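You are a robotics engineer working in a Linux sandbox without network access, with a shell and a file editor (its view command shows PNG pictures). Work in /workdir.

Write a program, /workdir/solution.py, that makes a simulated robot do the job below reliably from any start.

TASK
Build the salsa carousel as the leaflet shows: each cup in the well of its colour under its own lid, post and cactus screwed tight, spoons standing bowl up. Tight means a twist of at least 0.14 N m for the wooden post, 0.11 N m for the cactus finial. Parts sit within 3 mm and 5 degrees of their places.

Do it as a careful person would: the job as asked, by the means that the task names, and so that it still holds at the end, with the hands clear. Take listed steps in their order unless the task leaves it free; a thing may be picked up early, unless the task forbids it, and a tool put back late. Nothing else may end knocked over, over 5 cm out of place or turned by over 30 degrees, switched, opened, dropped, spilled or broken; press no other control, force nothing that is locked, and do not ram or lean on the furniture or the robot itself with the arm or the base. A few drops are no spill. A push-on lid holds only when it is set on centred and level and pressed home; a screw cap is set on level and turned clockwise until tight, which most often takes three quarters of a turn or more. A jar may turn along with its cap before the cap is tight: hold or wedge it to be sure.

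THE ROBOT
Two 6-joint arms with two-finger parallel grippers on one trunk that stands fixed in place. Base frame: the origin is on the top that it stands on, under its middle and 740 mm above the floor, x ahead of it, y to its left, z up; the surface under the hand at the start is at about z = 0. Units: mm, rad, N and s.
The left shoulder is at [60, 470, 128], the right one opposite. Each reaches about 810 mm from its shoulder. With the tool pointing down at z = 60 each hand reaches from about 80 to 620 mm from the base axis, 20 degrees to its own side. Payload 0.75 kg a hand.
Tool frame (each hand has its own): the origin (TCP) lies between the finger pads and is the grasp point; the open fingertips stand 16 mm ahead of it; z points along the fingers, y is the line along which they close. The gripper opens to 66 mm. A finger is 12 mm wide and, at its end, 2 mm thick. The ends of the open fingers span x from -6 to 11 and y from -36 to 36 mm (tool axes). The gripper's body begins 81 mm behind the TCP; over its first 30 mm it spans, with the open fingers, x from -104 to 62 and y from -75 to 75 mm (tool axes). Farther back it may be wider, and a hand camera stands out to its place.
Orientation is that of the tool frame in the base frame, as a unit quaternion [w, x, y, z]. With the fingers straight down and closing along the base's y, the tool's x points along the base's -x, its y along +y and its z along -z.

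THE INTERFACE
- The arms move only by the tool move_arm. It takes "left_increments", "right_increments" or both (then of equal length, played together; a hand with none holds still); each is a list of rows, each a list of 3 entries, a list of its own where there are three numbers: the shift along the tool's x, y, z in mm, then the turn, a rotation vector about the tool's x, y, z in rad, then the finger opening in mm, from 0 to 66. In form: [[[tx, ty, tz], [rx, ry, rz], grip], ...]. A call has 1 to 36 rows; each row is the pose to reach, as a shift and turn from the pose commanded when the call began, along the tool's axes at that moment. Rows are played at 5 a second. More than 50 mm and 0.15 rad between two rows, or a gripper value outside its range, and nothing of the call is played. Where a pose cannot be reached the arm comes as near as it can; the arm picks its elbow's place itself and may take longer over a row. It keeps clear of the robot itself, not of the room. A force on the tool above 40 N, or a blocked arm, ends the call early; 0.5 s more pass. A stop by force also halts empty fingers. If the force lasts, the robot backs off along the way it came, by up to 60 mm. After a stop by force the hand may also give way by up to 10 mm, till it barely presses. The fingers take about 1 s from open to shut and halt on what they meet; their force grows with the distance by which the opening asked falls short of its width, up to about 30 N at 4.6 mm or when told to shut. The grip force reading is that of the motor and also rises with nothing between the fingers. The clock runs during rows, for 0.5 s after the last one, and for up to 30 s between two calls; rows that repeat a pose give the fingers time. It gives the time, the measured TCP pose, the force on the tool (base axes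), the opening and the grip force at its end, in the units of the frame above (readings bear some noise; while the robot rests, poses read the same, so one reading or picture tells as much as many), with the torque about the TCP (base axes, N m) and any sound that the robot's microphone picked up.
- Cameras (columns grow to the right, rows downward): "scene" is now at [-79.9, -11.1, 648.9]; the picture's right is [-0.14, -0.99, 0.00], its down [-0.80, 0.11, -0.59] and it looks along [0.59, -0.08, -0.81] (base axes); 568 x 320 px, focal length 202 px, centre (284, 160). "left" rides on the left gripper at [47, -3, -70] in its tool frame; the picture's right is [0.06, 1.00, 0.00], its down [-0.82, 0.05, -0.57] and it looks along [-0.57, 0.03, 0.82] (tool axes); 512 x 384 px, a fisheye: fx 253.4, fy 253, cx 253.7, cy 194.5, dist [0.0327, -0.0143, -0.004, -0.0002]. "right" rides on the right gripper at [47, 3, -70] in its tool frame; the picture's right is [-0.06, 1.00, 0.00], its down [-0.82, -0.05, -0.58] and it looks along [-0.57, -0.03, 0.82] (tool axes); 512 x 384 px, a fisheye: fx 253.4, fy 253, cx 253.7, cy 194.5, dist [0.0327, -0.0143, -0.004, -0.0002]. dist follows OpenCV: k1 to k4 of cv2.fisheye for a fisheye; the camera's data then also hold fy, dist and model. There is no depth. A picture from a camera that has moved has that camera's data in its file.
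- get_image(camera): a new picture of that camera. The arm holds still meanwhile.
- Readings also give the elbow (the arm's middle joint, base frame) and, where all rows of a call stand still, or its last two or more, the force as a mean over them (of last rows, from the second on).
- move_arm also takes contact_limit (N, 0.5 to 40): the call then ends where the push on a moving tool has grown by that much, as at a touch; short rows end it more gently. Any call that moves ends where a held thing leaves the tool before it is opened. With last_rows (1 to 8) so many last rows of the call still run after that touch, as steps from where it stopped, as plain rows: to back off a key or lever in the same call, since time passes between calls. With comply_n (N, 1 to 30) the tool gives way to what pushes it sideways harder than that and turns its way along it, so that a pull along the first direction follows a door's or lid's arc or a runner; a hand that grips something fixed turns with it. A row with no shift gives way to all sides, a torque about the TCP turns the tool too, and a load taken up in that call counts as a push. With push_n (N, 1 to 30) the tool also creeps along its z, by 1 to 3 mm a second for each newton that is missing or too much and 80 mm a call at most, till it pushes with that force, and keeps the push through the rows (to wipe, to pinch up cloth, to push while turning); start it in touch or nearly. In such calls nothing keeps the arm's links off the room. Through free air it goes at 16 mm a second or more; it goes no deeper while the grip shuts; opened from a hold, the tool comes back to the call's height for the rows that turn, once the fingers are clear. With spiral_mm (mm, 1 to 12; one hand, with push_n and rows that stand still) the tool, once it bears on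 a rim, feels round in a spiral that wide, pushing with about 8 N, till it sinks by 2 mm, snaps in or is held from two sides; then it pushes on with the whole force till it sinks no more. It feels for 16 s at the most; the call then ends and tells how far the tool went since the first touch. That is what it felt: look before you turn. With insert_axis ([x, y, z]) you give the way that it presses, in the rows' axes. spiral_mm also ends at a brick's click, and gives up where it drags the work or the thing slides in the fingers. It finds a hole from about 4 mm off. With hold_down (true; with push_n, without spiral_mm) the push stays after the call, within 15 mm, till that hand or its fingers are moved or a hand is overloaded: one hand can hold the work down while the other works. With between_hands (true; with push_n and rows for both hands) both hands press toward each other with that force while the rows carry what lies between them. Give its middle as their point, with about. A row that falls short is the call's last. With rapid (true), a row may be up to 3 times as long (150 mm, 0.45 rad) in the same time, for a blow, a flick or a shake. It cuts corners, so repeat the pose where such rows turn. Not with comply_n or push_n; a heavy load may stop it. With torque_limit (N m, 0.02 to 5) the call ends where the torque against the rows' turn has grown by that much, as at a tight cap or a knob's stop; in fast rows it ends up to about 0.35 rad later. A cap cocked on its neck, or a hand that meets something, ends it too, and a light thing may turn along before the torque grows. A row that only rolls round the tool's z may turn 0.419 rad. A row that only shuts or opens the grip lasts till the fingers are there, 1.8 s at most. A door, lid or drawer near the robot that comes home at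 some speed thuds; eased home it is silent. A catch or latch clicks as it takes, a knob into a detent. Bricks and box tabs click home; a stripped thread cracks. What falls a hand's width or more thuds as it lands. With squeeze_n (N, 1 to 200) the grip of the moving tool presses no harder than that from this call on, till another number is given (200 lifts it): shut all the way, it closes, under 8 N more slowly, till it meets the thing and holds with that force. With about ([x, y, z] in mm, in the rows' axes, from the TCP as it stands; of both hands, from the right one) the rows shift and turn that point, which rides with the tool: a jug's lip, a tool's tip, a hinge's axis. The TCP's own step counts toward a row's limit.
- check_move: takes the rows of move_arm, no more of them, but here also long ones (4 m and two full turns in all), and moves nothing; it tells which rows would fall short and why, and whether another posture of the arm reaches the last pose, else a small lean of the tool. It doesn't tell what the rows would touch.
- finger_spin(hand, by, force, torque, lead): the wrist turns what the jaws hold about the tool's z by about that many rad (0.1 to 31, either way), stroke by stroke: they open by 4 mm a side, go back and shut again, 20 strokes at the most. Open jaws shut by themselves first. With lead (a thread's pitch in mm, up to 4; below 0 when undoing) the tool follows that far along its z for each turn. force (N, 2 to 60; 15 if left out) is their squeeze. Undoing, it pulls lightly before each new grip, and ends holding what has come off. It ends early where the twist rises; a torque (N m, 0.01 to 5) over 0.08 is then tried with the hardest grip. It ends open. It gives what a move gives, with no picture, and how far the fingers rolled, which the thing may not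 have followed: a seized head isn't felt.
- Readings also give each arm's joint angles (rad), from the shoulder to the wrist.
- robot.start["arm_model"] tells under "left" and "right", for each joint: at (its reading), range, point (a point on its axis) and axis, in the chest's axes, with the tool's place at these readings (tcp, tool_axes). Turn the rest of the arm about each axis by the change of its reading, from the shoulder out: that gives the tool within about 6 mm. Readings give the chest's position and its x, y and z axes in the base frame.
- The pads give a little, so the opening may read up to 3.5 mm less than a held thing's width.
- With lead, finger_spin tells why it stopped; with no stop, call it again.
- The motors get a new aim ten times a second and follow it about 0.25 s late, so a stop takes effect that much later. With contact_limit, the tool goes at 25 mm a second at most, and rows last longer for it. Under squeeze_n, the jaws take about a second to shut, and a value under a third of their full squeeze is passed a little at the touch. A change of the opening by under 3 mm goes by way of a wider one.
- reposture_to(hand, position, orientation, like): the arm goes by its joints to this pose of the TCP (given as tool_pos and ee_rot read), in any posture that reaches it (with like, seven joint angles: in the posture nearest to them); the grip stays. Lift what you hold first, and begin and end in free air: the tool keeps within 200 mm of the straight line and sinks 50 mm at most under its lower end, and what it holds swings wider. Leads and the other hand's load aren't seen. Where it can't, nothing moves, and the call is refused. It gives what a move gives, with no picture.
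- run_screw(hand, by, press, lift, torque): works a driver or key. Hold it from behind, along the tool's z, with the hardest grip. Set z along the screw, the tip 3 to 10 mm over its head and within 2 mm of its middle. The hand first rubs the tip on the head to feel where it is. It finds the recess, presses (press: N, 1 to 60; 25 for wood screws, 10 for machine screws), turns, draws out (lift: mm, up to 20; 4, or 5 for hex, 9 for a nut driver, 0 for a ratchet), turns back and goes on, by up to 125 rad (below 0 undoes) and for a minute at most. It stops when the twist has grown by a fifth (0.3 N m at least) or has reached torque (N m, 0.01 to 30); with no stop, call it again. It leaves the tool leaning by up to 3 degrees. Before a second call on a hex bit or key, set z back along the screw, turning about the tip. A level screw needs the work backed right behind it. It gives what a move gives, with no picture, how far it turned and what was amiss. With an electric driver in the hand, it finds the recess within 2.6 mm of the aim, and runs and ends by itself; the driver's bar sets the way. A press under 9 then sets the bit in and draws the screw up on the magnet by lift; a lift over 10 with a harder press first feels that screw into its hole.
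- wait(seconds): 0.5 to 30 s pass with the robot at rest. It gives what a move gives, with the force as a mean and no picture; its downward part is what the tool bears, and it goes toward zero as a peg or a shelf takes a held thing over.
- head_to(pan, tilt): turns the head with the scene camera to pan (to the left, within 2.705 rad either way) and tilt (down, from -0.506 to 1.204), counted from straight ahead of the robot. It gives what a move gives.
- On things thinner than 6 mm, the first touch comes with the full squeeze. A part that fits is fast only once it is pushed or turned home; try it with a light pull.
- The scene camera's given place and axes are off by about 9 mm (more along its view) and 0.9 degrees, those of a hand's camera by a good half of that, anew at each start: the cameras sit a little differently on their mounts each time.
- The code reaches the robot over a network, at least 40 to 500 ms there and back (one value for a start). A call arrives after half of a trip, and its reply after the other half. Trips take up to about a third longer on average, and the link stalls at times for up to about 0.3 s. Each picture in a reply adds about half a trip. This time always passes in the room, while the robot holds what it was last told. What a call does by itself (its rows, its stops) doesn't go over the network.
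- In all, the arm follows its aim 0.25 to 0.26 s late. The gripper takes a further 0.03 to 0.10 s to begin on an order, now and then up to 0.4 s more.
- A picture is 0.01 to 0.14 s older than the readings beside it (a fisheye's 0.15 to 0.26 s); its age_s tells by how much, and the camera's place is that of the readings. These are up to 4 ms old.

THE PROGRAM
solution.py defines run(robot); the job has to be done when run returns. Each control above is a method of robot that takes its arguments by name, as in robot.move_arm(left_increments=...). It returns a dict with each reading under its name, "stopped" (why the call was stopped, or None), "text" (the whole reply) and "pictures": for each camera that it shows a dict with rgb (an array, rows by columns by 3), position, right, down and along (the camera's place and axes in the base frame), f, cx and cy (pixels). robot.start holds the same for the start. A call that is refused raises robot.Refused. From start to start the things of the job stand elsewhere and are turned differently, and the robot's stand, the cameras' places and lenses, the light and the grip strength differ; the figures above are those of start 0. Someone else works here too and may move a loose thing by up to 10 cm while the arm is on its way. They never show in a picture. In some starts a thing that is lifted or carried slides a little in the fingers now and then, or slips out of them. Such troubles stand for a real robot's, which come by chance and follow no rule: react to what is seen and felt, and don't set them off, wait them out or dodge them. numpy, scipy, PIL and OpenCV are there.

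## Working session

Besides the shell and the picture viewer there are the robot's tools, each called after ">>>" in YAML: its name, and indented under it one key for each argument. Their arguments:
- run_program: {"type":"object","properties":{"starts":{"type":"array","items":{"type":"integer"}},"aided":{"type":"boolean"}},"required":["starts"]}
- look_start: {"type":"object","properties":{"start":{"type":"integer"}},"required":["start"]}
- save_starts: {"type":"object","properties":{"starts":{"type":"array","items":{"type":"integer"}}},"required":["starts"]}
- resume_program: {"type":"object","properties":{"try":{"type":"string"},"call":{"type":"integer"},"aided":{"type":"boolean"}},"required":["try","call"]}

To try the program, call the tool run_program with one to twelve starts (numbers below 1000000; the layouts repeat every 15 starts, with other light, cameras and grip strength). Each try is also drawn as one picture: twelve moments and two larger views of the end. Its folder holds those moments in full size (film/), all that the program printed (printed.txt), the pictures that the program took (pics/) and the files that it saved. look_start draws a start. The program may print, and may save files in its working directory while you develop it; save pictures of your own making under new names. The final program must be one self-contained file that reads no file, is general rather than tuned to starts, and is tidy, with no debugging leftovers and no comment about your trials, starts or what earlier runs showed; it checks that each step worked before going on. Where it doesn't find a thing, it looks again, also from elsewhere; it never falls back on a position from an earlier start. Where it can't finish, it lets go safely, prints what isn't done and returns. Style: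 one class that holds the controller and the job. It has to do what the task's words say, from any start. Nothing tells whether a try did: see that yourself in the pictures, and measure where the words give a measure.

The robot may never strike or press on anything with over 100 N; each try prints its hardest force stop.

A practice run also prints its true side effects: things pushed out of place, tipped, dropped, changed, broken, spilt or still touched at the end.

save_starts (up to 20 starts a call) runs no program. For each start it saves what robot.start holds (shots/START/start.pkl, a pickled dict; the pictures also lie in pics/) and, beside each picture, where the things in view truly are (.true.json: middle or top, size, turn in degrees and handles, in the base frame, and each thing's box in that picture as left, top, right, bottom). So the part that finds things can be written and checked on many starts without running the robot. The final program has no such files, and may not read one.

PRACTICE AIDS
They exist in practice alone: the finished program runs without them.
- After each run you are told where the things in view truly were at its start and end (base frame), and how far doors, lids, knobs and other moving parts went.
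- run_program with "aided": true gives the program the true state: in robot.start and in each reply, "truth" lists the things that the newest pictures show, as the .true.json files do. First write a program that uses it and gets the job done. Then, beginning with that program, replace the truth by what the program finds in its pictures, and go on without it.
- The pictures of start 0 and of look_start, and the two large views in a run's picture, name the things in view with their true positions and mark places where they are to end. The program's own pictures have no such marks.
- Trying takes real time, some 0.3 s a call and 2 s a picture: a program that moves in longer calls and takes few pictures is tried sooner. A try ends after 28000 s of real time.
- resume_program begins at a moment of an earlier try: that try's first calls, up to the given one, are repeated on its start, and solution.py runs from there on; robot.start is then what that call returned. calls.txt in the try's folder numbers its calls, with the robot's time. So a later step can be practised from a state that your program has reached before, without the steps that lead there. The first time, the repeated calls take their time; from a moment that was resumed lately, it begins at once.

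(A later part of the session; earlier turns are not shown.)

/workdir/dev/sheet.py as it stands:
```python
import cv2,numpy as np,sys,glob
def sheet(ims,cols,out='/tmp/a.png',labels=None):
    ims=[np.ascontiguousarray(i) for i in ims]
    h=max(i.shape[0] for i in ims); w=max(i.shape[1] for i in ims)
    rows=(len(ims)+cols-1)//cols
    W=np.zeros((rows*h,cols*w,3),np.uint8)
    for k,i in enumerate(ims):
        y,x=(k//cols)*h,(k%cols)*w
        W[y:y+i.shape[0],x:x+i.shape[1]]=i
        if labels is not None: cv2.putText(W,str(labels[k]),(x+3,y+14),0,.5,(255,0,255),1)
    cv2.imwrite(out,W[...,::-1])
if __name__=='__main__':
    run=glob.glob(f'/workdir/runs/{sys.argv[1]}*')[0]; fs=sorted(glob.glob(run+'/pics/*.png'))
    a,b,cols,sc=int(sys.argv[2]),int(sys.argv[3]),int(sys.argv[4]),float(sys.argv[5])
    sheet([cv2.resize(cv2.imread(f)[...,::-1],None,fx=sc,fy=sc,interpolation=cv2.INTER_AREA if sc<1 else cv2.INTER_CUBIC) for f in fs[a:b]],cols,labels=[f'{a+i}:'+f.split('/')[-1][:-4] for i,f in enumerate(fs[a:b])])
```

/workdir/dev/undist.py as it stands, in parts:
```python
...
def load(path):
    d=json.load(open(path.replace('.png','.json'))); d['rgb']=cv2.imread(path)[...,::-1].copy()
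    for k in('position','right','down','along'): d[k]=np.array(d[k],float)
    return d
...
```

View /tmp/a.png

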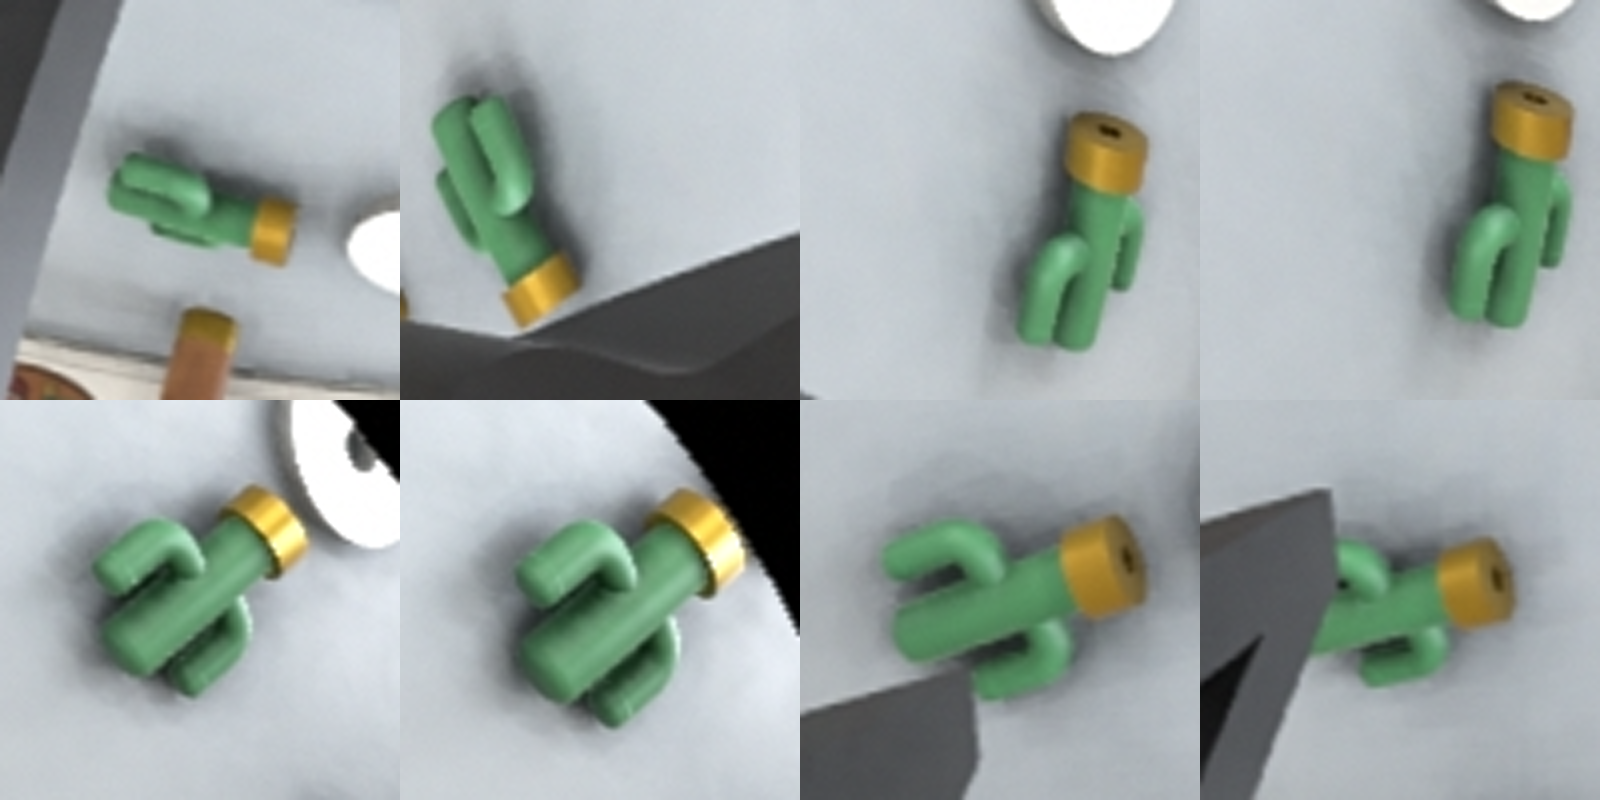

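View /tmp/b.png

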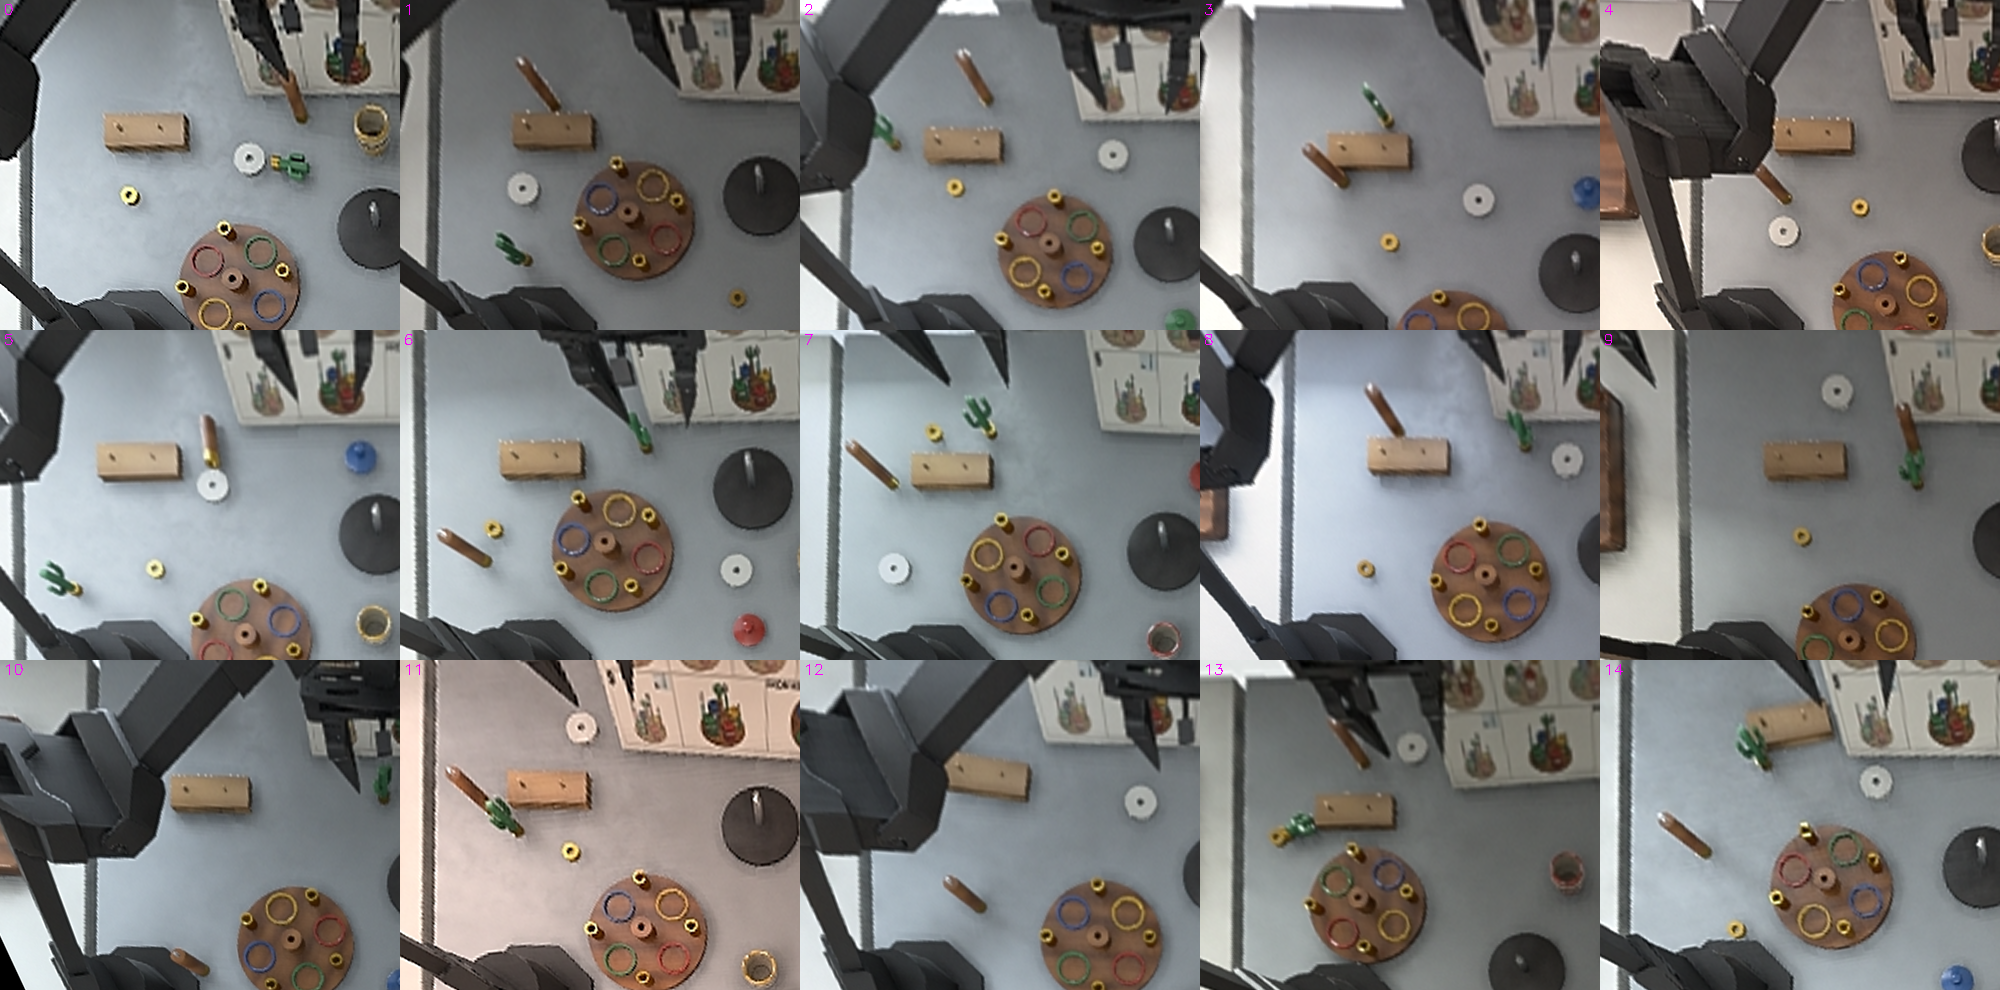

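```bash
cd /workdir; cat > /tmp/z.py <<'EOF'
import sys; sys.path.insert(0,'dev')
from sheet import *
fs=sorted(glob.glob('runs/004_start0/pics/*.png'))
def crop(i,x,y,r=100): 
    im=cv2.imread(fs[i])[...,::-1]; x=int(np.clip(x,r,512-r)); y=int(np.clip(y,r,384-r))
    return cv2.resize(im[y-r:y+r,x-r:x+r][::-1,::-1],(500,500),interpolation=cv2.INTER_CUBIC)
sheet([crop(5,260,200),crop(5,270,80),crop(17,235,170,130),crop(35,250,190,90),crop(34,240,230,90),crop(39,240,170,70),crop(43,250,210,110),crop(31,260,110,70)],4)
EOF
python3 /tmp/z.py
```

```text
(no output)
```

View /tmp/a.png

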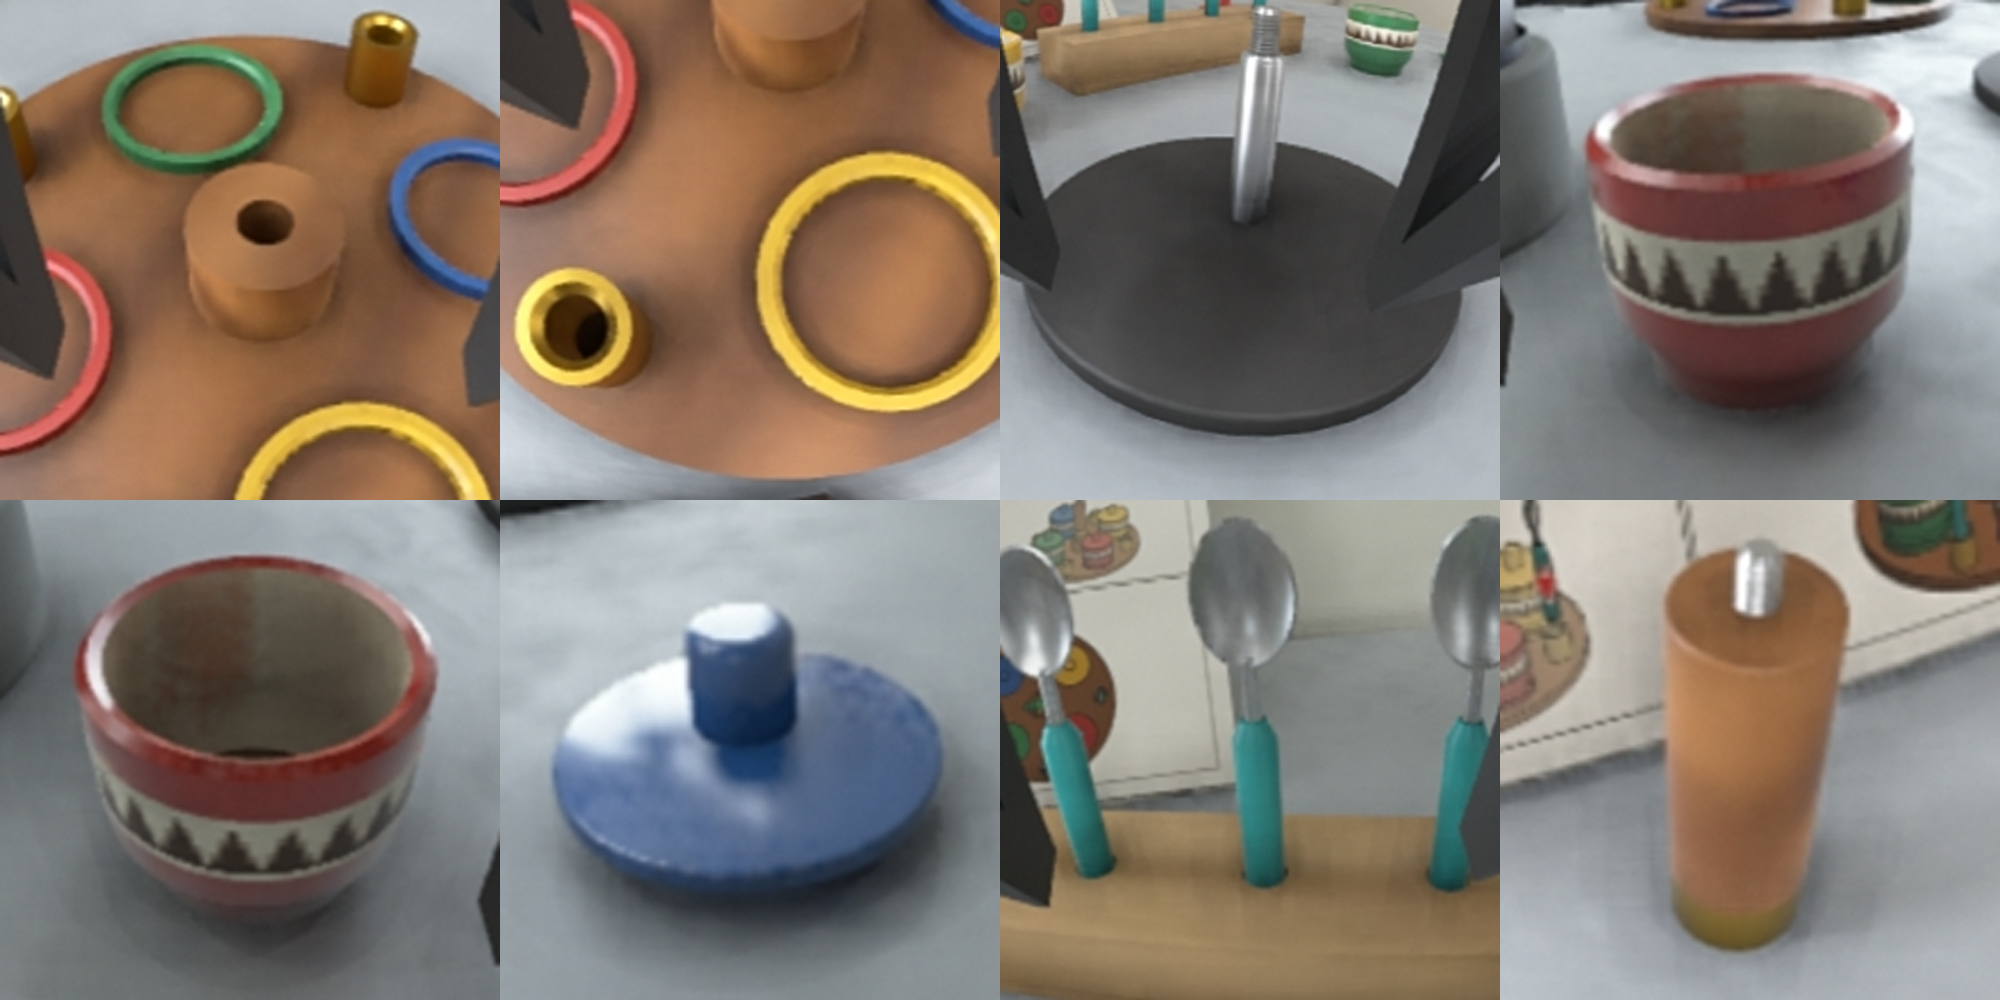

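```bash
cd /workdir; cat > dev/geo.py <<'EOF'
import numpy as np, cv2, pickle, glob
from scipy.spatial.transform import Rotation as Rot
from scipy.optimize import least_squares
from sheet import sheet
np.set_printoptions(precision=2,suppress=True,linewidth=180)
def Rq(q): return Rot.from_quat([q[1],q[2],q[3],q[0]]).as_matrix()
def expm(w): return Rot.from_rotvec(w).as_matrix()
def logm(R): return Rot.from_matrix(R).as_rotvec()
def loadlog(run): return pickle.load(open(glob.glob(f'/workdir/runs/{run}*/log.pkl')[0],'rb'))
class V:
    def __init__(s,p,o=None,h=None):
        s.p=p; s.rgb=p['rgb']; s.img=p['rgb'].astype(np.float32); s.o=o; s.h=h
        R=np.stack([p['right'],p['down'],p['along']],1); u,_,vt=np.linalg.svd(R); s.R0=u@vt; s.t0=np.array(p['position'],float)
        s.R=s.R0.copy(); s.t=s.t0.copy()
    def projc(s,c):
        p=s.p
        if p.get('model')=='fisheye':
            r=np.hypot(c[...,0],c[...,1])+1e-9; th=np.arctan2(r,c[...,2]); k=p['dist']
            td=th*(1+k[0]*th**2+k[1]*th**4+k[2]*th**6+k[3]*th**8)
            return np.stack([p['cx']+p['f']*td*c[...,0]/r,p['cy']+p['fy']*td*c[...,1]/r],-1)
        return np.stack([p['cx']+p['f']*c[...,0]/c[...,2],p['cy']+p['f']*c[...,1]/c[...,2]],-1)
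    def proj(s,P,d=None):
        R,t=(s.R,s.t) if d is None else (expm(d[3:])@s.R,s.t+d[:3])
        return s.projc((np.asarray(P,float)-t)@R)
    def rayc(s,uv):
        p=s.p; uv=np.asarray(uv,float); x=(uv[...,0]-p['cx'])/p['f']; y=(uv[...,1]-p['cy'])/p.get('fy',p['f'])
        td=np.hypot(x,y)+1e-12
        if p.get('model')=='fisheye':
            k=p['dist']; th=td.copy()
            for _ in range(8): th=td/(1+k[0]*th**2+k[1]*th**4+k[2]*th**6+k[3]*th**8)
        else: th=np.arctan(td)
        return np.stack([np.sin(th)*x/td,np.sin(th)*y/td,np.cos(th)],-1)
    def hit(s,uv,z):
        r=s.rayc(uv)@s.R.T; return s.t+r*((z-s.t[2])/r[...,2])[...,None]
    def upd(s,d): s.R=expm(d[3:])@s.R; s.t=s.t+d[:3]
    def plane(s,c,z,half,res):
        n=int(2*half/res); a,b=np.meshgrid(np.arange(n),np.arange(n))
        P=np.stack([c[0]+half-b*res,c[1]+half-a*res,0*a+z],-1); m=s.proj(P).astype(np.float32)
        return cv2.remap(s.rgb,m[...,0],m[...,1],cv2.INTER_CUBIC)
    def search(s,uv,n,rng,thr=4):
        k=np.arange(-rng-1,rng+1.01,.5); tg=np.stack([-n[:,1],n[:,0]],1); prof=0
        for a in(-1,0,1):
            m=(uv[:,None]+k[None,:,None]*n[:,None]+a*tg[:,None]).astype(np.float32)
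            prof=prof+cv2.remap(s.img,m[...,0],m[...,1],cv2.INTER_CUBIC)/3
        g=np.linalg.norm(prof[:,2:]-prof[:,:-2],axis=2); k=k[1:-1]
        pk=(g[:,1:-1]>=g[:,2:])&(g[:,1:-1]>g[:,:-2])
        sc=np.where(pk,g[:,1:-1]*np.exp(-.5*(k[1:-1]/rng)**2),0); i=sc.argmax(1)+1; r=np.arange(len(uv))
        a,b,c=g[r,i-1],g[r,i],g[r,i+1]; off=k[i]+.25*(a-c)/np.minimum(a-2*b+c,-1e-6)
        ok=(sc.max(1)>thr)&(uv[:,0]>3)&(uv[:,0]<508)&(uv[:,1]>3)&(uv[:,1]<380)
        return off,ok
def views(run):
    return [V(e[2],e[3],e[1]) for e in loadlog(run) if e[0]=='pic']
def circ(c,r,z,n=48,a0=0,a1=2*np.pi):
    a=a0+(np.arange(n)+.5)*(a1-a0)/n
    return np.stack([c[0]+r*np.cos(a),c[1]+r*np.sin(a),0*a+z],1),np.stack([-np.sin(a),np.cos(a),0*a],1)
def fmask(vs):
    d=np.mean([ (v.img.max(2)<120)&(np.ptp(v.img,axis=2)<22) for v in vs],0)>.6
    return cv2.dilate(d.astype(np.uint8),np.ones((9,9)))>0
def bundle(vs,model,par,free,rngs,mask=None,prior=(30,.2),thr=4):
    """model(par,v)->(P,T,valid)"""
    for rng in rngs:
        obs=[]
        for v in vs:
            P,T,val=model(par,v); uv=v.proj(P); tg=v.proj(P+.1*T)-uv; tg/=np.linalg.norm(tg,axis=1)[:,None]+1e-9
            n=np.stack([tg[:,1],-tg[:,0]],1); off,ok=v.search(uv,n,rng,thr); ok&=val
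            if mask is not None: ok&=~mask[np.clip(uv[:,1],0,383).astype(int),np.clip(uv[:,0],0,511).astype(int)]
            obs.append((uv+off[:,None]*n,n,ok))
        def f(x):
            q=dict(par); q.update(zip(free,x[:len(free)])); out=[(x[:len(free)]-x0[:len(free)])*.3]
            for i,(v,(e,n,ok)) in enumerate(zip(vs,obs)):
                d=x[len(free)+6*i:][:6]*[1,1,1,.01,.01,.01]
                out.append((((v.proj(model(q,v)[0],d)-e)*n).sum(1))[ok])
                out.append((v.t+d[:3]-v.t0)/prior[0]); out.append(logm(expm(d[3:])@v.R@v.R0.T)/prior[1])
            return np.concatenate(out)
        x0=np.r_[[par[k] for k in free],np.zeros(6*len(vs))]
        r=least_squares(f,x0,loss='cauchy',f_scale=max(.3,rng/5),max_nfev=8); x=r.x
        par.update(zip(free,x[:len(free)]))
        for i,v in enumerate(vs): v.upd(x[len(free)+6*i:][:6]*[1,1,1,.01,.01,.01])
        print(rng,'med',np.median(abs(r.fun)).round(2),len(r.fun))
    print({k:round(float(a),2) for k,a in par.items()})
def draw(v,P,sc=2,crop=None,col=(255,0,255)):
    im=cv2.resize(v.rgb,None,fx=sc,fy=sc,interpolation=cv2.INTER_CUBIC); uv=(v.proj(P)+.5)*sc-.5
    for u in uv:
        if abs(u).max()<1e4: cv2.circle(im,(int(u[0]*16),int(u[1]*16)),12,col,-1,cv2.LINE_AA,4)
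    if crop:
        c=((uv.max(0)+uv.min(0))/2).astype(int); x=int(np.clip(c[0]-crop,0,im.shape[1]-2*crop)); y=int(np.clip(c[1]-crop,0,im.shape[0]-2*crop)); im=im[y:y+2*crop,x:x+2*crop]
    return im
EOF
cat > dev/fit_tt.py <<'EOF'
from geo import *
vs=views('004'); mask=fmask(vs[:29]); tv=vs[:11]
def blobs(v):
    hsv=cv2.cvtColor(v.rgb,cv2.COLOR_RGB2HSV).astype(int); H,S,Vv=hsv[...,0],hsv[...,1],hsv[...,2]
    return dict(green=(H>50)&(H<85)&(S>80),blue=(H>100)&(H<120)&(S>100),red=((H>174)|(H<3))&(S>90)&(Vv>150),yellow=(H>20)&(H<30)&(S>120)&(Vv>190))
par=dict(R=105,zd=10,rh=18,zh=34,hole=6.3,Rw=62,ro=26,ri=21.5,zw=14,Rs=88,so=9.5,si=6,zs=34,yaw=np.radians(99))
def wells(p): return [np.array([172,283])+p['Rw']*np.array([np.cos(a),np.sin(a)]) for a in p['yaw']+np.pi/4+np.arange(4)*np.pi/2]
from scipy.ndimage import distance_transform_edt as edt, map_coordinates
v=tv[0]; b=blobs(v)
for k,m in b.items():
    P=v.hit(np.argwhere(m)[:,::-1],14); P=P[np.linalg.norm(P[:,:2]-[172,283],axis=1)<100]; c=np.median(P,0)[:2]-[172,283]; print(k,c,np.degrees(np.arctan2(c[1],c[0])))
sheet([v.plane((172,283),12,130,.6) for v in tv[:8]],4)
EOF
cd dev; python3 fit_tt.py
```

```text
green [ 60.53 -37.55] -31.810398352950454
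blue [-28.89 -53.75] -118.2602467037952
red [49.68 53.92] 47.34038739790416
yellow [-30.48  42.7 ] 125.51521579427286
```

View /tmp/a.png

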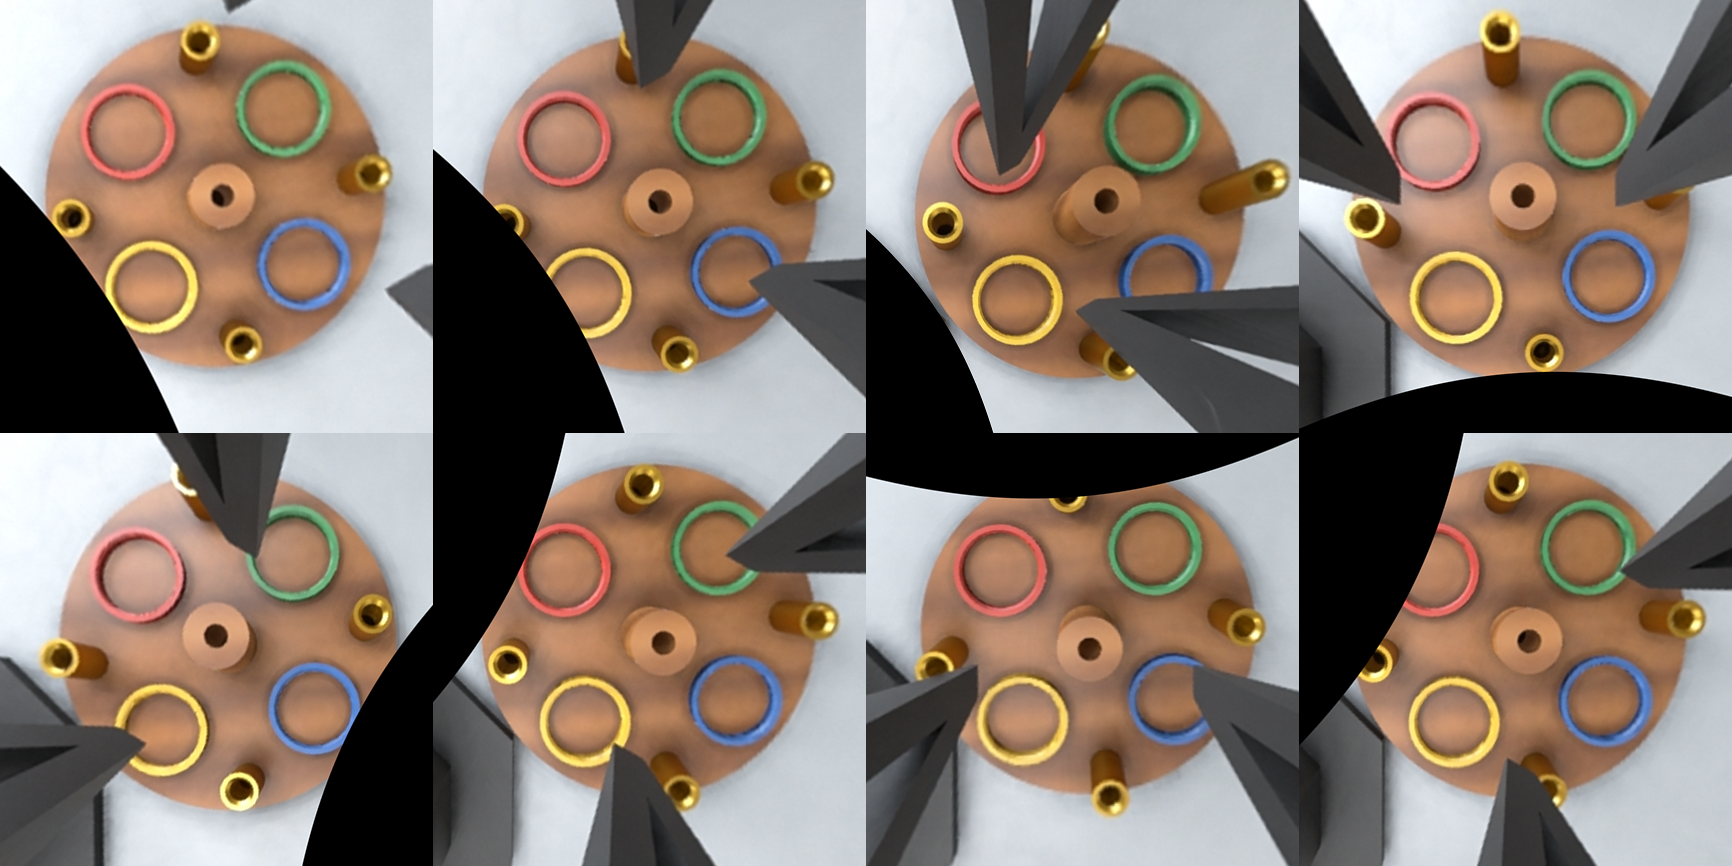

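```bash
cd /workdir/dev; cat > fit_tt.py <<'EOF'
from geo import *
vs=views('004'); mask=fmask(vs[:29]); tv=vs[:11]
C=np.array([172,283.])
par=dict(R=105,zd=10,rh=18,zh=34,hole=6.3,Rw=66,ro=27,ri=22,zw=14,Rs=86,so=10,si=6,zs=34,yaw=99)
def at(p,R,a): a=np.radians(p['yaw']+a); return C+R*np.array([np.cos(a),np.sin(a)])
def half(v,c,r,z,near,n=16,w=1.1):
    d=v.t0[:2]-c; a=np.arctan2(d[1],d[0])+(0 if near else np.pi); P,T=circ(c,r,z,n,a-w,a+w); return P,T
def model(p,v,lvl=2):
    L=[circ(C,p['R'],p['zd'],100)]
    for k in range(4):
        w=at(p,p['Rw'],45+90*k); L+=[half(v,w,p['ro'],p['zw'],0,16,1.5),half(v,w,p['ri'],p['zw'],1,16,1.5)]
        if lvl>1:
            L+=[half(v,w,p['ro'],p['zd'],1,10,.9),half(v,w,p['ri'],p['zd'],0,10,.9)]
            s=at(p,p['Rs'],90*k); L+=[half(v,s,p['so'],p['zs'],0,12,1.6)]
    if lvl>1: L+=[circ(C,p['rh'],p['zh'],24),circ(C,p['hole'],p['zh'],16)]
    P=np.vstack([l[0] for l in L]);T=np.vstack([l[1] for l in L]); return P,T,np.ones(len(P),bool)
bundle(tv,lambda p,v:(lambda a:(a[0],a[1],np.ones(100,bool)))(circ(C,105,10,100)),par,[],[20,10,4],mask,prior=(5,.03),thr=25)
bundle(tv,lambda p,v:model(p,v,1),par,['Rw'],[6,4,3],mask)
bundle(tv,model,par,['zd','rh','hole','Rw','ro','ri','zw','Rs','so','zs'],[4,3,2,2,2],mask)
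for v in tv:
    Rt=Rq(v.o['left_ee_rot']); tcp=np.array(v.o['left_tool_pos']); dR=v.R@v.R0.T
    tt=v.t+dR@(tcp-v.t0)
    print(np.array(v.o['left_joint angles']),'cam',v.t-v.t0,'tcp',tt-tcp,'rot',np.degrees(logm(dR)),'in tool',Rt.T@(tt-tcp),np.degrees(Rt.T@logm(dR)))
sheet([draw(v,model(par,v)[0],2) for v in (tv[1],tv[2],tv[6],tv[9])],2)
EOF
python3 fit_tt.py
```

```text
20 med 0.61 736
10 med 0.15 768
4 med 0.1 748
{'R': 105.0, 'zd': 10.0, 'rh': 18.0, 'zh': 34.0, 'hole': 6.3, 'Rw': 66.0, 'ro': 27.0, 'ri': 22.0, 'zw': 14.0, 'Rs': 86.0, 'so': 10.0, 'si': 6.0, 'zs': 34.0, 'yaw': 99.0}
6 med 0.7 2039
4 med 0.57 2038
3 med 0.52 2036
{'R': 105.0, 'zd': 10.0, 'rh': 18.0, 'zh': 34.0, 'hole': 6.3, 'Rw': 63.79, 'ro': 27.0, 'ri': 22.0, 'zw': 14.0, 'Rs': 86.0, 'so': 10.0, 'si': 6.0, 'zs': 34.0, 'yaw': 99.0}
4 med 0.84 3581
3 med 0.58 3594
2 med 0.33 3466
2 med 0.32 3499
2 med 0.33 3512
{'R': 105.0, 'zd': 10.19, 'rh': 18.03, 'zh': 34.0, 'hole': 6.39, 'Rw': 67.26, 'ro': 26.79, 'ri': 23.45, 'zw': 6.14, 'Rs': 88.59, 'so': 8.56, 'si': 6.0, 'zs': 33.37, 'yaw': 99.0}
[ 1.03 -0.46  0.    2.1  -0.    1.49 -0.01] cam [1.98 3.56 6.91] tcp [-1.29  2.88  6.09] rot [-0.73  2.97  0.44] in tool [ 3.08  0.36 -6.12] [ 2.93  0.87 -0.46]
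[ 1.04 -0.41  0.    2.33 -0.    1.21 -0.01] cam [1.44 3.66 7.54] tcp [-1.38  3.24  6.74] rot [-0.63  2.82  0.72] in tool [ 3.4   0.44 -6.79] [ 2.74  0.87 -0.75]
[ 1.04 -0.45  0.    2.56 -0.    1.03 -0.01] cam [2.4  3.79 7.03] tcp [-0.57  3.22  6.25] rot [-0.58  2.65  0.28] in tool [ 3.04  1.14 -6.26] [ 2.59  0.82 -0.29]
[ 1.11 -0.45  0.    2.38 -0.    1.2   1.11] cam [1.5  3.77 7.48] tcp [-1.33  4.1   5.6 ] rot [-0.59  2.26  1.28] in tool [ 1.31  4.07 -5.63] [ 0.59  2.25 -1.29]
[ 1.11 -0.38  0.    2.32 -0.    1.19  2.15] cam [1.26 4.99 6.67] tcp [-1.46  4.97  5.86] rot [-0.2   1.86  0.63] in tool [-3.55  3.73 -5.88] [-1.5   1.11 -0.64]
[ 0.95 -0.43  0.    2.36 -0.    1.21 -1.13] cam [2.15 2.88 4.47] tcp [-1.59  2.59  5.88] rot [-0.31  3.02 -0.2 ] in tool [ 1.44 -2.61 -5.91] [ 2.47 -1.77  0.17]
[ 0.96 -0.37  0.    2.32 -0.    1.2  -2.17] cam [0.64 4.08 3.81] tcp [-2.33  3.35  5.97] rot [0.04 2.55 0.91] in tool [-2.3  -3.38 -5.96] [ 0.06 -2.55 -0.91]
[ 1.03 -0.4   0.    2.33 -0.    1.2  -1.06] cam [0.66 4.23 4.56] tcp [-2.03  3.62  5.82] rot [-0.15  2.96  1.13] in tool [ 2.08 -3.52 -5.86] [ 2.48 -1.61 -1.16]
[ 1.03 -0.4   0.    2.34 -0.01  1.2  -0.01] cam [1.32 3.86 6.55] tcp [-1.63  3.42  5.74] rot [-0.63  2.85  0.71] in tool [ 3.72  0.33 -5.78] [ 2.78  0.89 -0.74]
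[ 1.04 -0.15  0.    2.3  -0.01  1.   -0.  ] cam [1.58 4.03 6.64] tcp [-0.94  3.83  5.84] rot [-0.49  2.59  0.89] in tool [ 3.78  1.13 -5.84] [ 2.48  0.88 -0.89]
[ 1.04 -0.03  0.    1.95 -0.    1.57 -0.01] cam [3.37 2.36 6.83] tcp [-0.55  1.58  6.45] rot [-0.68  2.94  0.92] in tool [ 3.68  0.34 -5.55] [3.02 0.89 0.09]
```

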